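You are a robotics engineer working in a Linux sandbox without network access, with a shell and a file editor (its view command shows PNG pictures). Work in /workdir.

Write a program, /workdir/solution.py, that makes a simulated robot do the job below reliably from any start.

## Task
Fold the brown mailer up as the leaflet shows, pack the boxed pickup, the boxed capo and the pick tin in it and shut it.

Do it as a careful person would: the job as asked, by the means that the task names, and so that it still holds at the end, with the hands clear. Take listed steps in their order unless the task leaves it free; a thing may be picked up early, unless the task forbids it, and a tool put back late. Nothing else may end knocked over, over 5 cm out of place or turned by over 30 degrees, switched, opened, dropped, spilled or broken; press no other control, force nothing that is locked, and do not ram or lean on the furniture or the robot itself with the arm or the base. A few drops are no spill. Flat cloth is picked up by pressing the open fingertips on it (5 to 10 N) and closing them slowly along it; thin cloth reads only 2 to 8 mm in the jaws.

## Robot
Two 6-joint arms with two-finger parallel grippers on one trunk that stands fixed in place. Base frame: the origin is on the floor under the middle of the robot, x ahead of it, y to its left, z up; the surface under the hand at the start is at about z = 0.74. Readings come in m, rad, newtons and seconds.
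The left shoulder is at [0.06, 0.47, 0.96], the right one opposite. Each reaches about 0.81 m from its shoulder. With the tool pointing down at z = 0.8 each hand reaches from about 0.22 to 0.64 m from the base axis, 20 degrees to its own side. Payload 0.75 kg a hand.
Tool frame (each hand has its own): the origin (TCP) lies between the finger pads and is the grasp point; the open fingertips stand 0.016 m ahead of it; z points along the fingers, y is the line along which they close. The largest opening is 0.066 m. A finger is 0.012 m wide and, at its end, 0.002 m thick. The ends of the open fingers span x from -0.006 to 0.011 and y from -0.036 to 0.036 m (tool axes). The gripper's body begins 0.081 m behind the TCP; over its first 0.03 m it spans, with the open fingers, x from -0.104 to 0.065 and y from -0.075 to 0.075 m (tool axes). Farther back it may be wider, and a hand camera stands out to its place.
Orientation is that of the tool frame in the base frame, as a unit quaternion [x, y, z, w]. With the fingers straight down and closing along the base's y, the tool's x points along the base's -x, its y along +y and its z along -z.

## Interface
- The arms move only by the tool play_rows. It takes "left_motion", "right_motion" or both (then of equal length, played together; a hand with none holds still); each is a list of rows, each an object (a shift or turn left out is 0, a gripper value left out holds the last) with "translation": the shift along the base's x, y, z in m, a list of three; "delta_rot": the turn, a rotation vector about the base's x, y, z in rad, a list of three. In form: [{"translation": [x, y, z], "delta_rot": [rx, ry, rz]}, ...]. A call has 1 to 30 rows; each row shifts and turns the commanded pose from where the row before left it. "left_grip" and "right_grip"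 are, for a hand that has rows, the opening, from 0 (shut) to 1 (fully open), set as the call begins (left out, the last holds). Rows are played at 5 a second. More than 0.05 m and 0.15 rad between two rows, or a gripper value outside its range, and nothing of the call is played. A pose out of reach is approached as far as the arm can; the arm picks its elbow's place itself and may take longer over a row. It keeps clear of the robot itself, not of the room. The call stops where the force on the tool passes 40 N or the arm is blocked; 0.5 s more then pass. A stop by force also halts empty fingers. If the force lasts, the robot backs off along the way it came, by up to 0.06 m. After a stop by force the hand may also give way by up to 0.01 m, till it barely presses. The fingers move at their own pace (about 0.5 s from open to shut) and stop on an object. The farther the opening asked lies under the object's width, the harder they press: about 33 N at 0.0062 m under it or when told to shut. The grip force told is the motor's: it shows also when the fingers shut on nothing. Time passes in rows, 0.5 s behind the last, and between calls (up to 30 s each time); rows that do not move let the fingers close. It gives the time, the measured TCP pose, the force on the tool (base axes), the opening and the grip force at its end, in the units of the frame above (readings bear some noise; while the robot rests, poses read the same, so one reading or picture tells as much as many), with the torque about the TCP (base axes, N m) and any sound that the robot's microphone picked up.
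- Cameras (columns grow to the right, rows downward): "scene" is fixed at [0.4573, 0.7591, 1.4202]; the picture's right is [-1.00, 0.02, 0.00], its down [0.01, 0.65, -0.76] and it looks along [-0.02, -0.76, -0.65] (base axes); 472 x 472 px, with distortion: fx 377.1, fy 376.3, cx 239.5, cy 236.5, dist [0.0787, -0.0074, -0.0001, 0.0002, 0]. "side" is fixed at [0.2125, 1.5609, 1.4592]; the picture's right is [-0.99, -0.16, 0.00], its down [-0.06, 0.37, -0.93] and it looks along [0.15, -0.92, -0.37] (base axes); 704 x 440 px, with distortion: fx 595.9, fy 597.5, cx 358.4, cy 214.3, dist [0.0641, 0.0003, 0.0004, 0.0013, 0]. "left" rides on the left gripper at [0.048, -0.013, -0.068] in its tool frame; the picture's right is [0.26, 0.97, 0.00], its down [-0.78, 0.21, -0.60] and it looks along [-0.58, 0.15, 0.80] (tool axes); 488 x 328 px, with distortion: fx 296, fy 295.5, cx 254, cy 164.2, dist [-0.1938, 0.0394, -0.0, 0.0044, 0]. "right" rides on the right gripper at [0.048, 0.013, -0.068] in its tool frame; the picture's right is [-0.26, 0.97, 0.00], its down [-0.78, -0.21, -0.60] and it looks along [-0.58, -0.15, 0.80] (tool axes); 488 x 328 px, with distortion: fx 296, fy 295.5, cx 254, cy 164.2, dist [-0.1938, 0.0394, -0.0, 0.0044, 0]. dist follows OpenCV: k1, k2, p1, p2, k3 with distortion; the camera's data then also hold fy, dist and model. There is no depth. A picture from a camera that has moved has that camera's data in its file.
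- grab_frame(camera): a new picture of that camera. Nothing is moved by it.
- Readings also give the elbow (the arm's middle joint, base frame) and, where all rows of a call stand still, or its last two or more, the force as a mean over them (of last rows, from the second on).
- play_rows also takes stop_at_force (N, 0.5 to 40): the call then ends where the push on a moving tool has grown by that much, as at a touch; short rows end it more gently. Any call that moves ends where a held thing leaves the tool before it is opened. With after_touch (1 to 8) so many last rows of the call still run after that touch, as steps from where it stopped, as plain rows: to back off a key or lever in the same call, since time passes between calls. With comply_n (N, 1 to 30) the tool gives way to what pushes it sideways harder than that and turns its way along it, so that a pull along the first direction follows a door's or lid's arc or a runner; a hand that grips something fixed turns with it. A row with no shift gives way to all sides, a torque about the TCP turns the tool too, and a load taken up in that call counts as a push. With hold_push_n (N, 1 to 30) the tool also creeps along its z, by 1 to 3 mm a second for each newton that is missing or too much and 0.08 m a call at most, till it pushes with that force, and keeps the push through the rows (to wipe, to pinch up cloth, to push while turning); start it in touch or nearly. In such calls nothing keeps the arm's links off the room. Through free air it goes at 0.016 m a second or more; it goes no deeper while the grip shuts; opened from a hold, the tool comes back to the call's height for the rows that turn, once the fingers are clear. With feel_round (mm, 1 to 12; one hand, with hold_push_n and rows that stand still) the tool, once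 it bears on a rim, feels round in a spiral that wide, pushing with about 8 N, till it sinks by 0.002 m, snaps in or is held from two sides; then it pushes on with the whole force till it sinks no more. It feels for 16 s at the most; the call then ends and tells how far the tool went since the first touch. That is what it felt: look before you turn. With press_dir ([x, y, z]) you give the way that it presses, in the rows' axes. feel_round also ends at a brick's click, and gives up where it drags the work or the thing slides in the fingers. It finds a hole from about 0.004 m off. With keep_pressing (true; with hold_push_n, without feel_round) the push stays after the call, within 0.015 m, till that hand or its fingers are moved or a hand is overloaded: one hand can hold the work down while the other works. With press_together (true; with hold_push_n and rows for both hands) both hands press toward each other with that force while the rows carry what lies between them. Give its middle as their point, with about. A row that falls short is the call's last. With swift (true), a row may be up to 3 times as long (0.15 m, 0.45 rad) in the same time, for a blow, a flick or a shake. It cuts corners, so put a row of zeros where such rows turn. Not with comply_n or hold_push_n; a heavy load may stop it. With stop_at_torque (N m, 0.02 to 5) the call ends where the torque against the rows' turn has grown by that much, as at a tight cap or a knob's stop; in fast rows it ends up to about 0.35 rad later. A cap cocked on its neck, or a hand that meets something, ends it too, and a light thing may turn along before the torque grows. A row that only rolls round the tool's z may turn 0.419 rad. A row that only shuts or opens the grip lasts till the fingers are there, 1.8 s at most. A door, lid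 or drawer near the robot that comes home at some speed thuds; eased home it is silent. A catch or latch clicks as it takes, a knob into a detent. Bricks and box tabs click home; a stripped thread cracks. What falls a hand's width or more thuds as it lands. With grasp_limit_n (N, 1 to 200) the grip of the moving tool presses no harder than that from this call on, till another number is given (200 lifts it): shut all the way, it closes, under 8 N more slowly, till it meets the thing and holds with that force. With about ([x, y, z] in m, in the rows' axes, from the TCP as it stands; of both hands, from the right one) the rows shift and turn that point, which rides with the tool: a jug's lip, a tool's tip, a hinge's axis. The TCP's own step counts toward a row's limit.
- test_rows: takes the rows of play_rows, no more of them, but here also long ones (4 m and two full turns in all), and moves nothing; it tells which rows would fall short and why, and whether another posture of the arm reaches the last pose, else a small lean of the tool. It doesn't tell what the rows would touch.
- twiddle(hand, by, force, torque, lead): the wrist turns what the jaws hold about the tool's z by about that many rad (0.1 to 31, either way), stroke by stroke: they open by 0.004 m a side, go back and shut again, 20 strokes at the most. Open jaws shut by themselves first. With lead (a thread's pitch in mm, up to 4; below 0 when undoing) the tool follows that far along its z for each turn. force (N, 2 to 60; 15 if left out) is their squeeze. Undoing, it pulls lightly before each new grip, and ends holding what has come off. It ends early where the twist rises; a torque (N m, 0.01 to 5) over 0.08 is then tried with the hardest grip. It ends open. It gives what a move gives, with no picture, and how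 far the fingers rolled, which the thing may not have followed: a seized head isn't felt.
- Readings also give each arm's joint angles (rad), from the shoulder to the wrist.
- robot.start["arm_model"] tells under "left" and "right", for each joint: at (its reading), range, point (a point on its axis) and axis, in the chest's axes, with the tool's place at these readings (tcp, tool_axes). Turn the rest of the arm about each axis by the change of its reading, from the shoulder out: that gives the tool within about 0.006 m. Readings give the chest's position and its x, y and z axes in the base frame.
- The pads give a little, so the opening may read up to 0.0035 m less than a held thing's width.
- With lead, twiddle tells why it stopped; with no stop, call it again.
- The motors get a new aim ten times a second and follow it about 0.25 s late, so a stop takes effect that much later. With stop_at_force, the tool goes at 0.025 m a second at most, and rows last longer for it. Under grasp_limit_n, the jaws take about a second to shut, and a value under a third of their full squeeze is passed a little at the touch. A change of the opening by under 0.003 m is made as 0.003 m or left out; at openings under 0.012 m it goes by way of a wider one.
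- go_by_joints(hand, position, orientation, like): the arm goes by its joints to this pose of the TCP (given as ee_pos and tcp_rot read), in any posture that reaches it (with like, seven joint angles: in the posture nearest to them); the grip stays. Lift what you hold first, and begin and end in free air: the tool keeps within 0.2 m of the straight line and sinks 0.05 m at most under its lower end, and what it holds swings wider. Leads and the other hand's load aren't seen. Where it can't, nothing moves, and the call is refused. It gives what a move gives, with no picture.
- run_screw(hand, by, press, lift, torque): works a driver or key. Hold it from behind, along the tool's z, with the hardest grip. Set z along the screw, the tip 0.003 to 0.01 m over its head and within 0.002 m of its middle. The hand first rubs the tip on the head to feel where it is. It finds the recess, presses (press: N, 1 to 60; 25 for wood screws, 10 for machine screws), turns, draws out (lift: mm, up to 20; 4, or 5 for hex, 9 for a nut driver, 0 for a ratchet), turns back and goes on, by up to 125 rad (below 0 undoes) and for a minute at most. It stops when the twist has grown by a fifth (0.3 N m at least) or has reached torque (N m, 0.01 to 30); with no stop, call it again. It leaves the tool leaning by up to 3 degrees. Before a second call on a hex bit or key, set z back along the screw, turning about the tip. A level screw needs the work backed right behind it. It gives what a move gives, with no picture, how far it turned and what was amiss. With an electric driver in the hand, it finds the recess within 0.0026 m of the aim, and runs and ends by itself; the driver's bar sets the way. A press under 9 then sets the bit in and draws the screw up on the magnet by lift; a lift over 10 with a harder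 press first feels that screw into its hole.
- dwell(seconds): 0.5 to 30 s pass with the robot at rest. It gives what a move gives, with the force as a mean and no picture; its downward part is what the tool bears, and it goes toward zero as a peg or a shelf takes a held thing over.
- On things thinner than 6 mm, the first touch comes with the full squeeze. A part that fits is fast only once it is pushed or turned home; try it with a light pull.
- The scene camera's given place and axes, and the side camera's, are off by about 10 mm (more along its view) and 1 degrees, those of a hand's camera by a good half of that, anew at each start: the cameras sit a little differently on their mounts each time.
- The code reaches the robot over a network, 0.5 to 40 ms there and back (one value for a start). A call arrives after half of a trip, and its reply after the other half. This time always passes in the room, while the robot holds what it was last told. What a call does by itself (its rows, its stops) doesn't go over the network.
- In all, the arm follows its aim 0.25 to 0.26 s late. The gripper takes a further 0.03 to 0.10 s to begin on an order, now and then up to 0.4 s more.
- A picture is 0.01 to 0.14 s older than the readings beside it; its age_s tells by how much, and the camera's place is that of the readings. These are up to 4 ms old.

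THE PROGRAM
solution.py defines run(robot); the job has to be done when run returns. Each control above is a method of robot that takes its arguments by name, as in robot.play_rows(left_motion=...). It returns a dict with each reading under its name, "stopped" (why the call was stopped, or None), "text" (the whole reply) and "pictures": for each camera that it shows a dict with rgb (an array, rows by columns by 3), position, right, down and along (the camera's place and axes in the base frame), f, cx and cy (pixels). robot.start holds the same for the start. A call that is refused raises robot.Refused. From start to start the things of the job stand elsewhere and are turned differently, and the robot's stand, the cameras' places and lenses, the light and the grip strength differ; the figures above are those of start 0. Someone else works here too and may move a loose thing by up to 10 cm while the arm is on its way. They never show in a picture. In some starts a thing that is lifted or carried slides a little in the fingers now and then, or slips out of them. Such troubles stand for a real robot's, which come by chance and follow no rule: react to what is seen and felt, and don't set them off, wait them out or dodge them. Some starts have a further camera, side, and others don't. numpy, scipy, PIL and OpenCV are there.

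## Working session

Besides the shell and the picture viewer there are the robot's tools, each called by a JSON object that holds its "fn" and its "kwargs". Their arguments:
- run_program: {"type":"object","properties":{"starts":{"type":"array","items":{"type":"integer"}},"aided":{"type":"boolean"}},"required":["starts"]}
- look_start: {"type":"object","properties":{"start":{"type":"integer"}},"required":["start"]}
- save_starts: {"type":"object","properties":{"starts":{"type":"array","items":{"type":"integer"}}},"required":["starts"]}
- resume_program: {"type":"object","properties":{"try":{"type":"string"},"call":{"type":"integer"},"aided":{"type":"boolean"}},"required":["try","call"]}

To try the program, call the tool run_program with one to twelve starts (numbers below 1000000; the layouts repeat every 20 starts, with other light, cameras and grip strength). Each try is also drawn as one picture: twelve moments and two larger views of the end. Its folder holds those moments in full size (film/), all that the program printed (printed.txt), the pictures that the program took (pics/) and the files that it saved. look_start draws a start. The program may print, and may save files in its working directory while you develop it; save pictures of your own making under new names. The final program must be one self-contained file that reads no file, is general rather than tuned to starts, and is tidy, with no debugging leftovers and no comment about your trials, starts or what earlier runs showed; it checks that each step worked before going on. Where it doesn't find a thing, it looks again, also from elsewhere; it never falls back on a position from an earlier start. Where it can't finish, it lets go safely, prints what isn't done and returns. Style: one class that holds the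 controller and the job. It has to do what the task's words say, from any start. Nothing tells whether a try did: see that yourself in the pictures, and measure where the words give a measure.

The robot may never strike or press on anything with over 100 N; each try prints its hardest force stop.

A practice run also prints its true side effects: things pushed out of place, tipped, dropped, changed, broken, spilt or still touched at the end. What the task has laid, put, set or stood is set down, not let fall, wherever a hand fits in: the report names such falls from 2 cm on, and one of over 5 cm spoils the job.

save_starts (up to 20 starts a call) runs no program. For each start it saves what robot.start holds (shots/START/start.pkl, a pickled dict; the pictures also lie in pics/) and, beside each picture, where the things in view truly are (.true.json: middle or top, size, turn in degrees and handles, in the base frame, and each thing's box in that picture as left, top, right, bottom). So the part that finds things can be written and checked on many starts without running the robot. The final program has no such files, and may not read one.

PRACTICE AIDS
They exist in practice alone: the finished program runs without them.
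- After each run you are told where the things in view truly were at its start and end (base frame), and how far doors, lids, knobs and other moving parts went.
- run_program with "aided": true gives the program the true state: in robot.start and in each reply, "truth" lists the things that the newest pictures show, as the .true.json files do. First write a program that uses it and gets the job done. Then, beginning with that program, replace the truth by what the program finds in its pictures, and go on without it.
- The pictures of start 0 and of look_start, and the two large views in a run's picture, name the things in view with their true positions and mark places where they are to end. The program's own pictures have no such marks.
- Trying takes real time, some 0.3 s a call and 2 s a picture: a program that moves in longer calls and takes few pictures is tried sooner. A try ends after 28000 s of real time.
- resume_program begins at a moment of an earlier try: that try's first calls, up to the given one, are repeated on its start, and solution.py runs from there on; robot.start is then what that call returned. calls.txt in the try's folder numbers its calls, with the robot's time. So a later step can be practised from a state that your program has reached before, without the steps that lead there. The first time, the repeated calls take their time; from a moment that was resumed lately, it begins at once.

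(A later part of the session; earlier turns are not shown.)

```bash
cd /workdir; cat src/b_arm.py
```

```text
class MailerPacker:
    """The controller of both arms, and the job."""

    def __init__(self, robot):
        self.robot = robot
        self.reading = robot.start
        self.shoulder, self.links, self.limits = {}, {}, {}
        for hand in HANDS:
            self.read_arm_model(hand, robot.start['arm_model'][hand])
        self.mount = {hand: inverse(self.read_pose(hand)) @ camera_of(robot.start['pictures'][hand]) for hand in HANDS}
        self.errors = {hand: np.zeros(12) for hand in HANDS}
        self.bias = {hand: np.zeros(6) for hand in HANDS}
        self.push = {hand: np.zeros(3) for hand in HANDS}
        self.sent, self.goal, self.aim, self.lag = {}, {}, {}, {}
        self.pinching, self.clicks = set(), 0
        self.blind = {hand: 1.0 * (brightness_of(robot.start['pictures'][hand]['rgb']) < 0.42) for hand in HANDS}
        self.table_tint = np.zeros(2)
        self.random = np.random.default_rng(0)
        self.box = on_table(*FLAT_SPOT)
        self.folds = dict.fromkeys(PANELS, 0.0)

    # ---- kinematics

    def read_arm_model(self, hand, model):
        chest = np.array(self.reading['chest position']) * 1000
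        points = np.array(model['point']) * 1000 + chest
        tcp = np.array(model['tcp']) * 1000 + chest
        self.shoulder[hand] = points[1]
        self.links[hand] = np.linalg.norm([points[3] - points[1], points[5] - points[3], tcp - points[5]], axis=1)
        tool = Rotation.from_matrix(np.transpose(model['tool_axes'])).as_matrix()
        zero = self.joints(hand, pose_of(tool, tcp) @ TCP_TO_TIP) - np.delete(model['at'], 2)
        self.limits[hand] = np.delete(model['range'], 2, axis=0) + (zero * [0, 1, 1, 0, 0, 0])[:, None]

    def joints(self, hand, pose):
        """The joint angles for poses of the fingertips; the elbow's is negative out of reach."""
        upper, fore, tool = self.links[hand]
        wrist = (pose @ inverse(TCP_TO_TIP))[..., :3, 3] - tool * pose[..., :3, 2] - self.shoulder[hand]
        far = np.linalg.norm(wrist, axis=-1)
        bend = np.arccos(np.clip((far ** 2 - upper ** 2 - fore ** 2) / (2 * upper * fore), -1, 1))
        waist = np.arctan2(wrist[..., 1], wrist[..., 0])
        dip = -np.arcsin(wrist[..., 2] / far) - np.arctan2(fore * np.sin(bend), upper + fore * np.cos(bend))
        forearm = spin(UP, np.degrees(waist)) @ spin(Y, np.degrees(dip + bend))
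        m = np.swapaxes(forearm[..., :3, :3], -1, -2) @ pose[..., :3, :3] @ WRIST_TO_TOOL.T
        return np.stack([waist, dip, bend - np.maximum(0, far - upper - fore) / 100,
                         np.arctan2(m[..., 1, 0], -m[..., 2, 0]), np.arccos(np.clip(m[..., 0, 0], -1, 1)),
                         np.arctan2(m[..., 0, 1], m[..., 0, 2])], -1)

    def chain(self, hand, joints):
        """The pose of the fingertips, and each joint's axis and place."""
        rot, place, axes, places = np.eye(3), self.shoulder[hand], [], []
        upper, fore, tool = self.links[hand]
        for axis, angle, length in zip((UP, Y, Y, X, Y, X), joints, (0, upper, fore, 0, 0, tool)):
            axes.append(rot @ axis)
            places.append(place)
            rot = rot @ cv2.Rodrigues(axis * angle)[0]
            place = place + length * rot[:, 0]
        return pose_of(rot @ WRIST_TO_TOOL, place) @ TCP_TO_TIP, np.array(axes), np.array(places)

    def slack(self, hand, poses):
        """How much room (about in rad) a run of poses leaves to the arm's limits and to its platform."""
        q = self.joints(hand, poses)
        q[..., 5] = np.unwrap(q[..., 5], axis=-1)
        low, high = self.limits[hand].T
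        corners = apply(poses, GRIPPER_CORNERS)
        platform = np.maximum(corners[..., 0] - PLATFORM_EDGE, corners[..., 2] - PLATFORM_TOP).min(-1)
        return np.min([high[1] - q[..., 1], (q[..., 2] - 0.25) / 2, high[2] - q[..., 2], 2.4 - abs(q[..., 3]),
                       high[4] - q[..., 4], q[..., 4] - 0.1, high[5] - abs(q[..., 5]), (platform - 12) / 200],
                      axis=(0, -1))

    # ---- readings

    def read_pose(self, hand):
        rot = Rotation.from_quat(self.reading[hand + '_tcp_rot']).as_matrix()
        return pose_of(rot, np.array(self.reading[hand + '_ee_pos']) * 1000) @ TCP_TO_TIP

    def read_joints(self, hand):
        return self.joints(hand, self.read_pose(hand))

    def tip(self, hand):
        """Where the fingertips truly are."""
        return self.chain(hand, self.read_joints(hand) + self.errors[hand][:6])[0]

    def width(self, hand):
        return self.reading[hand + '_gripper_width'] * 1000

    def call(self, control, **arguments):
        reply = getattr(self.robot, control)(**arguments)
        if 'left_ee_pos' in reply:
            self.reading = reply
        self.clicks += reply['text'].count('click')
        return reply

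    def wait(self, seconds):
        self.call('dwell', seconds=seconds)

    # ---- motion

    def give(self, hand, joints):
        """Each joint's sag, the band in which its friction holds it, and its lever on the fingertips."""
        pose, axes, places = self.chain(hand, joints)
        weight = np.cross(axes, pose[:3, 3] - 116 * pose[:3, 2] - places)[:, 2]
        band = JOINT_FRICTION + SHOULDER_FRICTION * abs(weight) * np.eye(6)[1]
        return weight * JOINT_SAG + self.bias[hand], band, np.cross(axes, pose[:3, 3] - places)

    def resume(self, hand, sent=None):
        """Take up control of a hand from where it stands; after a stop, the robot has aimed it to stay there."""
        joints = self.read_joints(hand)
        sag, band, _ = self.give(hand, joints)
        sent = self.chain(hand, joints + sag)[0] if sent is None else sent
        self.sent[hand], self.goal[hand], self.aim[hand] = sent, self.tip(hand), joints
        self.push[hand] = np.zeros(3)
        self.lag[hand] = np.clip((self.joints(hand, sent) - joints - sag) / band, -1, 1)

    def order(self, hand, pose, push):
        """The pose to send, so that the soft arm comes to a pose and pushes there with a force."""
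        joints = self.joints(hand, pose) - self.errors[hand][:6]
        sag, band, levers = self.give(hand, joints)
        aim = joints + levers @ push / JOINT_STIFFNESS
        self.lag[hand] = np.clip(self.lag[hand] + (aim - self.aim[hand]) / 0.0012, -1, 1)
        self.goal[hand], self.aim[hand], self.push[hand] = pose, aim, push
        return self.chain(hand, aim + sag + band * self.lag[hand])[0]

    def rows_to(self, hand, pose, count):
        a, b = self.sent[hand] @ inverse(TCP_TO_TIP), pose @ inverse(TCP_TO_TIP)
        self.sent[hand] = pose
        return [{'translation': ((b - a)[:3, 3] / count / 1000).tolist(),
                 'delta_rot': (turn_between(a, b) / count).tolist()}] * count

    def steps_between(self, a, b, step, turn):
        return int(np.ceil(max(np.linalg.norm((b - a)[:3, 3]) / step,
                               np.degrees(np.linalg.norm(turn_between(a, b))) / turn, 1e-6)))

    def move_hands(self, ways, step=25, turn=6, push=None, grip=None, squeeze=None, least=1):
        """Lead one hand or both through poses, of which each has as many; a push grows along the first leg."""
        plan = [{hand: (self.goal[hand], self.push[hand]) for hand in ways}]
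        for leg in zip(*ways.values()):
            begin = plan[-1]
            count = max(least, *(self.steps_between(begin[hand][0], pose, step, turn) for hand, pose in zip(ways, leg)))
            for part in np.arange(1, count + 1) / count:
                plan.append({})
                for hand, pose in zip(ways, leg):
                    start, force = begin[hand]
                    pose = blend(start, pose, part)
                    if self.slack(hand, pose[None]) < BEYOND_REACH:
                        raise Trouble(f'the {hand} hand cannot reach {pose[:3, 3].round()}')
                    plan[-1][hand] = pose, force if push is None else force + part * (np.asarray(push, float) - force)
        jaws = {} if grip is None else {'grasp_limit_n': squeeze or 200, **{hand + '_grip': grip / OPEN for hand in ways}}
        self.play(plan[1:], jaws)

    def play(self, plan, jaws, tries=4):
        """Play a list of poses and pushes. Card that only brushes past the jaws does not end it."""
        rows, places = {hand: [] for hand in plan[0]}, []
        for place, targets in enumerate(plan):
            orders = {hand: self.order(hand, *target) for hand, target in targets.items()}
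            split = max(self.steps_between(self.sent[hand], pose, 46, 8.4) for hand, pose in orders.items())
            places += [place] * split
            for hand, pose in orders.items():
                rows[hand] += self.rows_to(hand, pose, split)
        for first in range(0, len(places), 30):
            motions = {hand + '_motion': rows[hand][first:first + 30] for hand in rows}
            stopped = self.call('play_rows', **motions, **jaws)['stopped']
            if stopped:
                for hand in rows:
                    self.resume(hand)
                row = re.search(r'row (\d+).*left the tool', stopped)
                if not row or not tries or self.pinching & set(rows):
                    raise Trouble(f'the arm was stopped: {stopped}')
                return self.play(plan[places[min(first + int(row[1]), len(places)) - 1]:], jaws, tries - 1)

    def move(self, hand, *way, **how):
        self.move_hands({hand: way or [self.goal[hand]]}, **how)

    def correct(self, hand):
        """Take out what the model of sag and friction has missed."""
        if np.linalg.norm((self.tip(hand) - self.goal[hand])[:3, 3]) > 1:
            joints = self.read_joints(hand)
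            error = self.aim[hand] - joints
            sag, band, _ = self.give(hand, joints)
            strain = self.joints(hand, self.sent[hand]) - joints - sag
            self.lag[hand] = np.where(abs(error) > 0.0015, np.sign(error), self.lag[hand])
            short = (np.sign(error) == np.sign(strain)) & (abs(strain) > band)
            self.bias[hand] += short * 0.6 * np.clip(strain - band * self.lag[hand], -0.005, 0.005)
            self.move(hand)

    def go_home(self, hand):
        pose = hand_pose((330, -300 * SIDE[hand], 950), 180)
        tcp = pose @ inverse(TCP_TO_TIP)
        self.call('go_by_joints', hand=hand, position=(tcp[:3, 3] / 1000).tolist(),
                  orientation=Rotation.from_matrix(tcp[:3, :3]).as_quat().tolist())
        self.resume(hand, pose)

    def raised(self, hand, pose, height):
        """A pose over the given one that the arm can take, leaning more toward its shoulder if it must."""
        high = shift(UP * max(0, TABLE + height - pose[2, 3])) @ pose
        axis = np.cross(UP, self.shoulder[hand] - high[:3, 3])
        tries = np.array([spin(axis, angle, high[:3, 3]) @ high for angle in (0, 5, -5, 10, -10, 15, 20, 30, 40)])
        return tries[np.argmax(np.minimum(self.slack(hand, tries[:, None]), 0.06))]

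    def route(self, hand, a, b, end):
        """Poses from here to an end by way of two others, turning the wrist the way that its joints allow."""
        qa, qb = self.joints(hand, a), self.joints(hand, b)
        count = max(int(abs(qb - qa).max() / 0.12) + 1, self.steps_between(a, b, 40, 90))
        across = [self.raised(hand, pose_of(self.chain(hand, qa + part * (qb - qa))[0][:3, :3], blend(a, b, part)[:3, 3]), 0)
                  for part in np.arange(1, count + 1) / count]
        return np.array([blend(self.goal[hand], a, part) for part in (0, 0.3, 0.6, 1)] + across
                        + [blend(b, end, part) for part in (0.4, 0.7, 1)])

    def arm_points(self, hand, pose, width):
        """Points spread over a gripper at a pose, and over its forearm."""
        _, _, places = self.chain(hand, self.joints(hand, pose))
        forearm = np.linspace(places[2], places[4], 20)[:, None] + 28 * np.vstack([np.eye(3), -np.eye(3)])
        return np.vstack([apply(pose, gripper_points(width)), forearm.reshape(-1, 3)])

    def card_points(self):
        poses = panel_poses(self.folds)
        return np.vstack([apply(self.box @ poses[name], points) for name, points in PANEL_POINTS.items()])

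    def obstacles(self, hand):
        """The standing panels of the mailer, and the other arm."""
        card, other = self.card_points(), OTHER[hand]
        return cKDTree(np.vstack([card[card[:, 2] > TABLE + 12], self.arm_points(other, self.goal[other], self.width(other))]))

    def crowding(self, hand, poses, obstacles, width):
        """How much nearer to things and to the arm's limits a route comes than its two ends make necessary."""
        points = apply(poses, gripper_points(width))
        room = np.minimum(obstacles.query(points, distance_upper_bound=CLEARANCE)[0].min(1), CLEARANCE)
        room = np.minimum(room, points[:, :len(GRIPPER_BODY), 2].min(1) - TABLE)
        gone = np.cumsum(np.r_[0, np.linalg.norm(np.diff(points[:, 0], axis=0), axis=1)]) / 4
        short = 0
        for have, enough in ((room, CLEARANCE), (self.slack(hand, poses[:, None]) * 250, 12)):
            need = np.minimum(np.minimum(have[0] + gone, have[-1] + gone[-1] - gone), enough)
            short += (np.maximum(need - have - 2, 0) ** 2).sum()
        return short

    def travel(self, hand, pose, height=110, grip=None):
        """Go up, across and down to a pose, by a way round the mailer and the other hand."""
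        corners = self.raised(hand, self.goal[hand], height), self.raised(hand, pose, height)
        obstacles, width = self.obstacles(hand), max(self.width(hand), grip or 0)
        random, detour, least = np.random.default_rng(0), np.zeros((2, 6)), np.inf
        trial = detour
        for _ in range(160):
            trial[:, 2] = np.maximum(trial[:, 2], 0)
            poses = self.route(hand, *(pose_of(Rotation.from_rotvec(by[3:] / 200).as_matrix() @ corner[:3, :3], corner[:3, 3] + by[:3])
                                       for corner, by in zip(corners, trial)), pose)
            crowding = self.crowding(hand, poses, obstacles, width)
            if crowding + (trial ** 2).sum() / 2000 < least:
                least, detour, way = crowding + (trial ** 2).sum() / 2000, trial, poses
                if crowding < 4:
                    break
            trial = detour + random.normal(0, random.choice((12, 30)), (2, 6)) * (random.random((2, 6)) < 0.5)
        self.move(hand, *way[1:-3], step=40, turn=7.5, push=(0, 0, 0))
        self.move(hand, pose, step=30, grip=grip)

    def park(self, hand):
        y = max(330, self.box[1, 3] + 270) if hand == 'left' else -280
        self.travel(hand, hand_pose((350, y, 930), 180), height=150)
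```

```bash
cd /workdir; cat src/a2_sight.py src/b2_see.py
```

```text
# Pictures.
def nudge(by):
    """A small shift (mm) and turn (rad)."""
    return pose_of(cv2.Rodrigues(np.array(by[3:6], float))[0], by[:3])


def camera_of(picture):
    rot = Rotation.from_matrix(np.c_[picture['right'], picture['down'], picture['along']]).as_matrix()
    return pose_of(rot, np.array(picture['position']) * 1000)


def project(picture, points):
    """The pixels of points that are given in the camera's axes."""
    x, y = np.moveaxis(points[..., :2] / np.maximum(points[..., 2:], 1), -1, 0)
    k1, k2, p1, p2, k3 = picture['dist']
    r = np.minimum(x * x + y * y, 2)
    grow = 1 + r * (k1 + r * (k2 + r * k3))
    return np.stack([picture['f'] * (x * grow + 2 * p1 * x * y + p2 * (r + 2 * x * x)) + picture['cx'],
                     picture['fy'] * (y * grow + p1 * (r + 2 * y * y) + 2 * p2 * x * y) + picture['cy']], -1)


def sample(layer, pixels):
    """A map's values at pixels; NaN off the picture."""
    return map_coordinates(layer, [pixels[..., 1], pixels[..., 0]], order=1, cval=np.nan)


def in_frame(picture, pixels, margin=6):
    return ((pixels > margin) & (pixels < np.subtract(picture['rgb'].shape[1::-1], margin))).all(-1)


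def disc(size):
    return cv2.getStructuringElement(cv2.MORPH_ELLIPSE, (size, size))


def warmth_of(rgb):
    """How much redder than blue each pixel is, which tells card from table; NaN on the black grippers."""
    red, green, blue = np.moveaxis(cv2.GaussianBlur(rgb.astype(np.float32), (0, 0), 0.8), -1, 0)
    total = red + green + blue
    light = np.percentile(total, 75)
    black = ((total < 0.42 * light) & (red - blue < 0.1 * total + 4)).astype(np.uint8)
    black = cv2.dilate(cv2.morphologyEx(black, cv2.MORPH_OPEN, np.ones((5, 5))), np.ones((5, 5)))
    return np.where(black, np.nan, (red - blue) / (total + 12))


def brightness_of(rgb):
    grey = cv2.GaussianBlur(rgb.astype(np.float32), (0, 0), 0.8).sum(-1)
    return np.minimum(grey / np.percentile(grey, 75), 1)


def tint_of(rgb):
    """Each pixel's colour apart from its brightness, with light print taken out."""
    logs = np.log(cv2.morphologyEx(cv2.GaussianBlur(rgb.astype(np.float32), (0, 0), 0.6), cv2.MORPH_OPEN, disc(9)) + 4)
    return logs[..., ::2] - logs[..., 1:2]


def hulls_of(mask):
    """The convex outlines of a mask's patches, alone and together with their neighbours."""
    for gap in (5, 25):
        count, groups = cv2.connectedComponents(cv2.dilate(mask, disc(gap)))
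        for group in range(1, count):
            pixels = cv2.findNonZero(np.uint8(groups == group) * mask)
            hull = cv2.convexHull(pixels)
            if 400 < cv2.contourArea(hull) < len(pixels) * 7:
                yield hull


def sides_of(outline):
    """The corners of a convex outline, its sides and their outward normals."""
    corners = cv2.convexHull(np.array(outline, np.float32))[:, 0].astype(float)
    sides = np.roll(corners, -1, 0) - corners
    return corners, sides, unit(sides[:, ::-1] * (1, -1))


def rim_points():
    """Points along the sides of all panels: their panel's number, their place and their outward direction."""
    found = [(number, (*(corner + part * side), CARD / 2), (*normal, 0))
             for number, sides in enumerate(PANEL_SIDES) for corner, side, normal in zip(*sides)
             for count in [int(np.hypot(*side) / 5)] for part in (np.arange(count) + 0.5) / max(count, 1)]
    return [np.array(column) for column in zip(*found)]


PANEL_SIDES = [sides_of(panel[3]) for panel in PANELS.values()]
RIM_PANEL, RIM_POINT, RIM_OUTWARD = rim_points()


def on_card(poses, rays, within=np.inf):
    """Which rays from the origin meet one of the panels at these poses, within a part of their length."""
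    met = np.zeros(rays.shape[:-1], bool)
    for pose, (corners, _, normals) in zip(poses, PANEL_SIDES):
        eye, ways = -pose[:3, 3] @ pose[:3, :3], rays @ pose[:3, :3]
        far = (CARD / 2 - eye[2]) / (ways[..., 2:] + 1e-12)
        inside = (eye + far * ways)[..., :2] @ normals.T < (corners * normals).sum(1) + 1
        met |= inside.all(-1) & (far[..., 0] > 0) & (far[..., 0] < within)
    return met


def placed(poses, panels, points):
    return np.einsum('nij,nj->ni', poses[panels, :3, :3], points) + poses[panels, :3, 3]


def skyline(poses):
    """The points at which panels at these poses stand out against what is behind them, seen from the origin.

    Gives each one's panel, its place on that panel, and the directions along the edge and away from it.
    """
    rot, rays = poses[RIM_PANEL, :3, :3], placed(poses, RIM_PANEL, RIM_POINT)
    outward = np.einsum('nij,nj->ni', rot, RIM_OUTWARD)
    along = np.cross(outward, rot[:, :, 2])
    out = unit(np.cross(along, rays))
    out *= np.sign((out * outward).sum(1))[:, None]
    points = RIM_POINT + np.sign((out * rot[:, :, 2]).sum(1))[:, None] * UP * CARD / 2
    rays = unit(placed(poses, RIM_PANEL, points))
    keep = (abs((along * rays).sum(1)) < 0.97) & ~on_card(poses, rays + np.multiply.outer((0.007, 0.02), out)).any(0)
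    return RIM_PANEL[keep], points[keep], along[keep], out[keep]


def finger_edges():
    """The same for the open fingers as their camera sees them; they count as one more panel."""
    found = []
    for side in (-1, 1):
        for start, way, length, out in (((-3.5, 32.8, 0), (-0.349, 0.095, -1), 34, (-1, -1, 0)),
                                        ((6.25, 34.95, 0), (0.209, 0.419, -1), 34, (1, 0, 1)),
                                        ((-3.5, 32.8, 0), (1, 0, 0), 9.5, (0, -1, 1))):
            found += [np.array([np.add(start, np.multiply(way, step)), way, out]) * (1, side, 1)
                      for step in np.arange(1.5, length - 1, 0.7)]
    return np.full(len(found), len(PANELS)), *np.swapaxes(found, 0, 1)


def unhidden(rays, blockers):
    depth = blockers @ unit(rays).T
    return ~(((blockers ** 2).sum(1)[:, None] - depth ** 2 < 100) & (depth > 30) & (depth < np.linalg.norm(rays, axis=1))).any(0)


def find_edges(warmth, pixels, normals, reach):
    """How far along each normal the card ends (NaN where it does not), and whether the place can be seen at all."""
    steps = np.arange(-reach - 4, reach + 5)
    lines = sample(warmth, pixels[:, None] + steps[:, None] * normals[:, None])
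    drop = np.nan_to_num(lines[:, :-6] + lines[:, 1:-5] + 2 * lines[:, 2:-4] - 2 * lines[:, 4:-2] - lines[:, 5:-1] - lines[:, 6:]) / 4
    before, peak, after = drop[:, :-2], drop[:, 1:-1], drop[:, 2:]
    scores = np.minimum(peak, 0.1) * (peak >= np.maximum(before, after)) * (peak > 0.045) / (1 + (steps[4:-4] / reach) ** 2)
    best = np.arange(len(lines)), scores.argmax(1)
    fine = (before - after)[best] / np.minimum(2 * (before + after - 2 * peak)[best], -1e-9)
    return np.where(scores[best] > 0, steps[4:-4][best[1]] + fine, np.nan), ~np.isnan(lines[:, reach:reach + 9]).any(1)


def mostly(agreed, least):
    return len(agreed) >= least and agreed.mean() > 0.7

    # ---- fitting the mailer's shape to pictures

    def view_from(self, hand, pose, picture):
        """A picture of a hand's camera, with all that is needed to fit the mailer to it."""
        other = OTHER[hand]
        return dict(picture, hand=hand, joints=self.joints(hand, pose), key=object(),
                    arm=self.arm_points(other, self.tip(other), self.width(other)))

    def snap(self, hand):
        self.wait(0.5)
        picture = self.call('grab_frame', camera=hand)['pictures'][hand]
        view = self.view_from(hand, camera_of(picture) @ inverse(self.mount[hand]), picture)
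        dark = brightness_of(view['rgb']) < 0.42
        self.blind[hand] += 0.25 * (dark - self.blind[hand])
        view['fingers'] = cv2.dilate(np.uint8(dark & (self.blind[hand] > 0.75)), np.ones((5, 5))) > 0
        view['warmth'] = np.where(view['fingers'], np.nan, warmth_of(view['rgb']))
        return view

    def camera(self, view, errors, shake=np.zeros(6)):
        """Where a camera truly was, given its arm's errors: six of the joints and six of the mount."""
        hand = view['hand']
        return self.chain(hand, view['joints'] + errors[:6])[0] @ self.mount[hand] @ nudge(errors[6:] + shake)

    def belief(self):
        """All that is taken to be known, in the form that the fits work on."""
        return {'spot': spot_of(self.box), **{hand: self.errors[hand].copy() for hand in HANDS},
                **{panel: np.array([float(angle)]) for panel, angle in self.folds.items()}}

    def believe(self, state):
        self.box = on_table(*state['spot'])
        self.folds = {panel: state[panel][0] for panel in PANELS}

    def seen_panels(self, view, state):
        """The poses of all panels, and last of the fingertips, in a camera's axes."""
        hand = view['hand']
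        camera = self.camera(view, state[hand], state.get(view['key'], np.zeros(6)))
        panels = inverse(camera) @ on_table(*state['spot']) @ stacked_poses(tuple(state[panel][0] for panel in PANELS))
        return np.vstack([panels, inverse(self.mount[hand] @ nudge(state[hand][6:]))[None]])

    def outline(self, view, state):
        """The edge points that a view should show: panel, place on it, pixel and outward direction in the picture."""
        poses = self.seen_panels(view, state)
        if 'arm' in view:
            panels, points, along, out = skyline(poses)
        else:
            panels, points, along, out = finger_edges()
            along, out = along @ poses[-1, :3, :3].T, out @ poses[-1, :3, :3].T
        rays = placed(poses, panels, points)
        pixels = project(view, rays)
        normals = unit((project(view, rays + along) - pixels)[:, ::-1] * (1, -1) + 1e-9)
        normals *= np.sign((normals * (project(view, rays + out) - pixels)).sum(1))[:, None]
        keep = np.flatnonzero(in_frame(view, pixels) & (rays[:, 2] > 30))
        if 'arm' in view:
            keep = keep[unhidden(rays[keep], apply(inverse(self.camera(view, state[view['hand']])), view['arm']))]
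        return panels[keep], points[keep], pixels[keep], normals[keep]

    def slopes(self, view, state, spreads, panels, points, pixels, normals):
        """How far each edge point moves outward in the picture when an unknown changes by its spread."""
        columns = []
        for name, spread in spreads.items():
            for change in np.diag(spread) / 100:
                moved = pixels
                if name in (view['hand'], view['key'], 'spot', *PANELS):
                    changed = {**state, name: state.get(name, 0) + change}
                    moved = project(view, placed(self.seen_panels(view, changed), panels, points))
                columns.append(((moved - pixels) * normals).sum(1) * 100)
        return np.array(columns).T

    def fit(self, views, state, spreads, reaches=(24, 14, 8, 5, 4), shake=1):
        """Change the unknowns, each within about its spread, until the edges match the pictures."""
        spreads = {**spreads, **{view['key']: shake * CAMERA_SHAKE for view in views}}
        state = {**{view['key']: np.zeros(6) for view in views}, **state}
        usual = {name: state[name] * (name in ('spot', *PANELS)) for name in spreads}
        scale, ends = np.concatenate(list(spreads.values())), np.cumsum([len(spread) for spread in spreads.values()])
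        change = np.concatenate([state[name] - usual[name] for name in spreads]) / scale
        for reach in reaches:
            slopes, gaps = [], []
            for view in views:
                outline = self.outline(view, state)
                gap, _ = find_edges(view['warmth'], *outline[2:], reach)
                slopes.append(self.slopes(view, state, spreads, *(part[~np.isnan(gap)] for part in outline)))
                gaps.append(gap[~np.isnan(gap)])
            slopes, gaps, step = np.vstack(slopes), np.concatenate(gaps), np.zeros(len(scale))
            for width in np.geomspace(reach, max(reach / 5, 0.8), 6):
                weights = 1 / (1 + ((gaps - slopes @ step) / width) ** 2) ** 2 / (EDGE_NOISE ** 2 + width ** 2)
                knowledge = slopes.T @ (slopes * weights[:, None]) + np.eye(len(scale))
                step = np.linalg.solve(knowledge, slopes.T @ (weights * gaps) - change)
            change += step
            state.update({name: usual[name] + part for name, part in zip(spreads, np.split(change * scale, ends))})
        doubt = np.sqrt(np.diag(np.linalg.inv(knowledge))) * scale
        return state, dict(zip(spreads, np.split(doubt, ends)))

    def on_bare_table(self, view, state, panels, points):
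        """Which edge points have the middle of the table behind them."""
        camera = self.camera(view, state[view['hand']])
        rays = placed(self.seen_panels(view, state), panels, points) @ camera[:3, :3].T
        behind = camera[:2, 3] + rays[:, :2] * (camera[2, 3] - TABLE) / np.maximum(-rays[:, 2:], 1)
        return ((behind > BARE_TABLE[0]) & (behind < BARE_TABLE[1])).all(1)

    def agreement(self, views, state, panel=None, within=2.5):
        """For each edge point that can be seen, of the mailer or of one panel, whether the picture has an edge there."""
        agreed = []
        for view in views:
            panels, points, pixels, normals = self.outline(view, state)
            gap, seen = find_edges(view['warmth'], pixels, normals, int(within) + 1)
            seen &= (abs(gap) < within) | self.on_bare_table(view, state, panels, points)
            agreed += list((abs(gap) < within)[seen & (np.isin(panels, BRANCHES[panel]) if panel else True)])
        return np.array(agreed, float)

    def search(self, view, state):
        """The three spots near the believed one at which the mailer's skyline would best part card from table."""
        poses = self.seen_panels(view, state)
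        panels, points, _, out = (part[::3] for part in skyline(poses))
        eye, scores = inverse(self.camera(view, state[view['hand']])), []
        pairs = apply(inverse(eye @ on_table(*state['spot'])), np.vstack([placed(poses, panels, points) + far * out for far in (-11, 11)]))
        spots = state['spot'] + grid(-SEARCH_SPAN, SEARCH_SPAN, np.array([12, 12, 3.5]))
        for some in np.array_split(spots, 60):
            inside, outside = np.split(sample(view['warmth'], project(view, apply(eye @ on_table(*some.T), pairs))), 2, axis=1)
            scores.append(np.nansum(np.clip(inside - outside, -0.07, 0.07) - 0.015, axis=1))
        scores = np.concatenate(scores)
        for _ in range(3):
            best = spots[scores.argmax()]
            scores[(abs(spots - best) < (30, 30, 10)).all(1)] = -np.inf
            yield best

    def scan(self, views, state, panel):
        """The state with the angle for one fold that suits the pictures best."""
        states = [{**state, panel: np.array([angle])} for angle in np.arange(-20.0, 150, 4)]
        return max(states, key=lambda state: (self.agreement(views, state, within=4) - 0.5).sum())

    def recognise(self, views, spreads, unsure=(), shake=1):
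        """The state that explains some views, and its doubts; None if there is none."""
        belief = self.belief()
        for spot in itertools.chain([belief['spot']], self.search(views[-1], belief)):
            state, doubt = self.fit(views, {**belief, 'spot': spot}, spreads, shake=shake)
            for panel in unsure:
                if not mostly(self.agreement(views, state, panel), 6):
                    state, doubt = self.fit(views, self.scan(views, state, panel), spreads, (8, 5, 4))
            if all(mostly(self.agreement([view], state), 30) for view in views):
                return state, doubt
        return None

    # ---- looking

    def would_tell(self, view, state, spreads):
        """What a view would tell about some unknowns, in units of their spreads, and from how many edge points."""
        outline = panels, points, pixels, _ = self.outline(view, state)
        good = (sample(self.blind[view['hand']], pixels) < 0.5) & self.on_bare_table(view, state, panels, points)
        slopes = self.slopes(view, state, {**spreads, view['key']: 2 * CAMERA_SHAKE}, *(part[good] for part in outline))
        told = slopes.T @ slopes / (2 * EDGE_NOISE) ** 2
        return told[:-6, :-6] - told[:-6, -6:] @ np.linalg.solve(told[-6:, -6:] + np.eye(6), told[-6:, :-6]), good.sum()

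    def vantages(self, hand, targets, distances, steepest=48):
        """Free poses, drawn by chance, from which a hand's camera looks down at one of some points."""
        obstacles = self.obstacles(hand)
        for _ in range(3000):
            bearing, toward = self.random.uniform(0, 360, 2)
            pose = hand_pose((0, 0, 0), bearing, self.random.uniform(0, 55), toward)
            camera = pose @ self.mount[hand]
            if -camera[2, 2] < cos_sin(steepest)[1]:
                continue
            pose[:3, 3] = self.random.choice(targets) - apply(camera, (0, 0, self.random.uniform(*distances)))
            points = apply(pose, gripper_points(OPEN))
            if (points[:, 2].min() > TABLE + 70 and (points[:, :2] @ FREE_SPACE[:, :2].T < FREE_SPACE[:, 2]).all()
                    and (pose @ self.mount[hand])[0, 3] > PLATFORM_EDGE + 35 and self.slack(hand, pose[None]) > 0.1
                    and obstacles.query(self.arm_points(hand, pose, OPEN), distance_upper_bound=45)[0].min() > 40):
                yield pose

    def view(self, hand, spreads, wanted, views, far=False):
        """Take the picture that adds most to what some views tell about the wanted unknowns."""
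        state = self.belief()
        known = sum((self.would_tell(view, state, spreads)[0] for view in views), np.eye(sum(map(len, spreads.values()))))
        weights = np.concatenate([np.full(len(spread), (name in wanted) / len(spread)) for name, spread in spreads.items()])
        card = self.card_points()

        def worth(pose):
            view = self.view_from(hand, pose, self.robot.start['pictures'][hand])
            view['joints'] -= self.errors[hand][:6]
            told, count = self.would_tell(view, state, spreads)
            doubts = np.diag(np.linalg.inv(known + told))
            way = abs(view['joints'] - self.read_joints(hand)) @ (1, 1, 1, 0.4, 0.4, 0.3)
            return (1.5 if far else 0.7) * np.log(1 + min(count, 300 if far else 130)) - weights @ np.log(doubts) - way / 5

        poses = list(itertools.islice(self.vantages(hand, (card + card.mean(0)) / 2, (340, 470) if far else (210, 380)), 40))
        if not poses:
            raise Trouble(f'the {hand} hand has no room to look from')
        self.travel(hand, max(poses, key=worth), grip=OPEN)
        return self.snap(hand)

    def look(self, hand, *unsure):
        """Find where the mailer lies and how its panels stand; some of them may stand at any angle."""
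        views, lost = [], False
        for _ in range(6):
            spreads = {'spot': np.array([8, 8, 3.0])}
            spreads.update({panel: np.array([12.0 if panel in unsure else 5.0]) for panel in self.raised_panels(unsure)})
            view = self.view(hand, spreads, ('spot', *unsure), views, lost)
            for some in ([views + [view]] if views else []) + [[view]]:
                found = self.recognise(some, spreads, unsure)
                self.noted(some, found, unsure)  #DEV
                lost = not found
                if found:
                    views, (state, doubt) = some, found
                    self.believe(state)
                    if (doubt['spot'] < (2.2, 2.2, 1)).all() and all(
                            doubt[panel] < 4 and mostly(self.agreement(views, state, panel), 5) for panel in unsure):
                        return
                    break
        if not views:
            raise Trouble('the mailer is not to be seen')

    def raised_panels(self, unsure):
        """The panels that are folded or may be, and those that hang on them."""
        numbers = {number for panel, angle in self.folds.items() if abs(angle) > 4 or panel in unsure for number in BRANCHES[panel]}
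        return [panel for number, panel in enumerate(PANELS) if number in numbers]

    def calibrate(self, count):
        """Learn the errors of the arms and their cameras from many views of the flat blank."""
        spreads = {'spot': np.array([20, 20, 6.0]), **dict.fromkeys(HANDS, ARM_ERRORS)}
        for _ in range(3):
            views, fingers = [], []
            for hand in HANDS:
                own = []
                for _ in range(count + 5):
                    view = self.view(hand, spreads, [hand], views + own, far=not own)
                    found = self.recognise([view], {'spot': spreads['spot']}, shake=12)
                    self.noted([view], found)  #DEV
                    if found:
                        view['floor'] = self.seen_panels(view, found[0])[0]
                        own.append(view)
                        self.believe(found[0])
                    if len(own) == count:
                        break
                else:
                    raise Trouble('the blank is not to be seen')
                views += own
                fingers.append(dict(own[0], key=object(), warmth=-0.2 * np.median([brightness_of(view['rgb']) for view in own], 0)))
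                del fingers[-1]['arm']
                self.park(hand)
            if self.reconcile(views, fingers, spreads):
                return
        raise Trouble('the views of the blank do not agree')

    def reconcile(self, views, fingers, spreads):
        """Fit the arms' errors to views that each have been fitted alone; tells whether all of them then agree."""
        state = self.belief()
        for view in views:
            off = inverse(self.camera(view, state[view['hand']] * (np.arange(12) < 6))) @ self.box @ inverse(view['floor'])
            state[view['key']] = np.r_[off[:3, 3], turn_between(np.eye(4), off)] - state[view['hand']][6:]
        state, _ = self.fit(views, state, spreads, (6, 8, 5))
        state, doubt = self.fit(views + fingers, state, spreads, (12, 8, 5, 3))
        shakes = [np.linalg.norm(state[view['key']] / CAMERA_SHAKE) for view in views]
        self.calibrated(views, fingers, state, doubt, shakes)  #DEV
        if max(shakes) > 9 or not all(mostly(self.agreement([view], state), 20) for view in views):
            return False
        self.believe(state)
        self.table_tint = np.nanmedian([self.tint_around(view, state) for view in views if view['hand'] == 'right'], 0)
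        for hand in HANDS:
            self.errors[hand] = state[hand]
            self.resume(hand, self.sent[hand])
        return True

    def tint_around(self, view, state):
        _, _, pixels, normals = self.outline(view, state)
        return [np.nanmedian(sample(layer + 0 * view['warmth'], pixels + 8 * normals)) for layer in np.moveaxis(tint_of(view['rgb']), -1, 0)]

    # ---- seeing the goods

    def tinted(self, view, tint, within):
        """The pixels of the right camera's picture that have a tint."""
        off = np.linalg.norm(tint_of(view['rgb']) - self.table_tint - tint, axis=-1)
        return cv2.medianBlur(np.uint8((off < within) & ~view['fingers']), 3)

    def pixels_of(self, view, points):
        return project(view, apply(inverse(self.camera(view, self.errors[view['hand']])), points))

    def share_of(self, view, mask, points):
        """The share of those points that a view can show which lie in a mask."""
        pixels = self.pixels_of(view, points)
        shown = sample(1.0 * view['fingers'], pixels) < 0.5
        return (sample(1.0 * mask, pixels[shown]) > 0.5).sum() / max(shown.sum(), 1)

    def fit_block(self, view, hull, size):
        """The pose of a block that best fills a convex outline in a picture, and how many mm the outline is off."""
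        camera = self.camera(view, self.errors['right'])
        lens = np.array([[view['f'], 0, view['cx']], [0, view['fy'], view['cy']], [0, 0, 1]])
        rays = np.c_[cv2.undistortPoints(hull.astype(float), lens, view['dist'])[:, 0], np.ones(len(hull))] @ camera[:3, :3].T
        eye, top = camera[:3, 3], TABLE + BOARD + size[2]
        ways = np.array(cos_sin(np.arange(0, 360, 10)))

        def reach(rays):
            """How far what lies along some rays extends each way, at the height of the block's top."""
            return ((eye[:2] + rays[:, :2] * (eye[2] - top) / np.maximum(-rays[:, 2:], 0.01)) @ ways).max(0)

        def gaps(spot):
            gaps = reach(apply(shift(BOARD * UP) @ on_table(*spot), BLOCK * size) - eye) - seen
            return gaps - np.clip(gaps.mean(), -2, 4)

        seen = reach(rays)
        middle = ways @ seen / 18
        best = least_squares(gaps, min(((*middle, yaw) for yaw in range(0, 180, 15)), key=lambda spot: gaps(spot).std()), loss='soft_l1')
        return shift(BOARD * UP) @ on_table(*best.x), abs(best.fun).mean()

    def good_in(self, view, name, tolerance):
        """The pose and the size of one of the goods, which may also lie on its side, if a view shows it."""
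        (length, width, height), (tint, within), _ = GOODS[name]
        mask, found = self.tinted(view, tint, within), []
        for hull in hulls_of(mask):
            for size, handicap in (((length, width, height), 0), ((length, height, width), 1.2)):
                pose, off = self.fit_block(view, hull, size)
                around = apply(pose, (BLOCK * np.add(size, (44, 44, 0)))[(BLOCK[:, 2] > 0) & (abs(BLOCK[:, :2]).max(1) > 0.4)])
                if off + handicap < tolerance and np.hypot(*pose[:2, 3]) < 800 and self.share_of(view, mask, around) < 0.2:
                    found.append((off + handicap, pose, size))
        self.noted_good(view, name, found)  #DEV
        return min(found, key=lambda one: one[0])[1:] if found else None

    def peer(self, points, distances):
        """Take a steep picture with the right camera that shows as many of some points as can be."""
        card, picture = self.box @ stacked_poses(tuple(self.folds.values())), self.robot.start['pictures']['right']

        def worth(pose):
            eye = inverse(pose @ self.mount['right'] @ nudge(self.errors['right'][6:]))
            rays = apply(eye, points)
            hidden = cv2.dilate(self.blind['right'], np.ones((25, 25)))
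            shown = (sample(hidden, project(picture, rays)) < 0.5) & in_frame(picture, project(picture, rays), 20)
            way = abs(self.joints('right', pose) - self.read_joints('right')) @ (1, 1, 1, 0.4, 0.4, 0.3)
            return 20 * (shown & ~on_card(eye @ card, rays, 0.98)).mean() - 2 * eye[2, 2] - way / 2

        middle = points.mean(0) + self.random.normal(0, 25, (50, 3))
        poses = list(itertools.islice(self.vantages('right', middle, distances, 55), 60))
        if not poses:
            raise Trouble('the right hand has no room to look from')
        self.travel('right', max(poses, key=worth), grip=OPEN)
        return self.snap('right')

    def find_good(self, name, last=None):
        """Look for one of the goods from near where it was last seen, else all over the table."""
        areas = iter(GOODS_AREAS)
        for _ in range(12):
            if last:
                last, before = self.good_in(self.peer(apply(last[0], BLOCK * np.add(last[1], (20, 20, 0))), (180, 250)), name, 3.2), last
                if last and np.linalg.norm((last[0] - before[0])[:3, 3]) < 25:
                    return last
            elif area := next(areas, None):
                last = self.good_in(self.peer(apply(on_table(*area, 0), BLOCK * (200, 200, 0)), (300, 430)), name, 6)
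        raise Trouble(f'the {name} is not to be seen')
```

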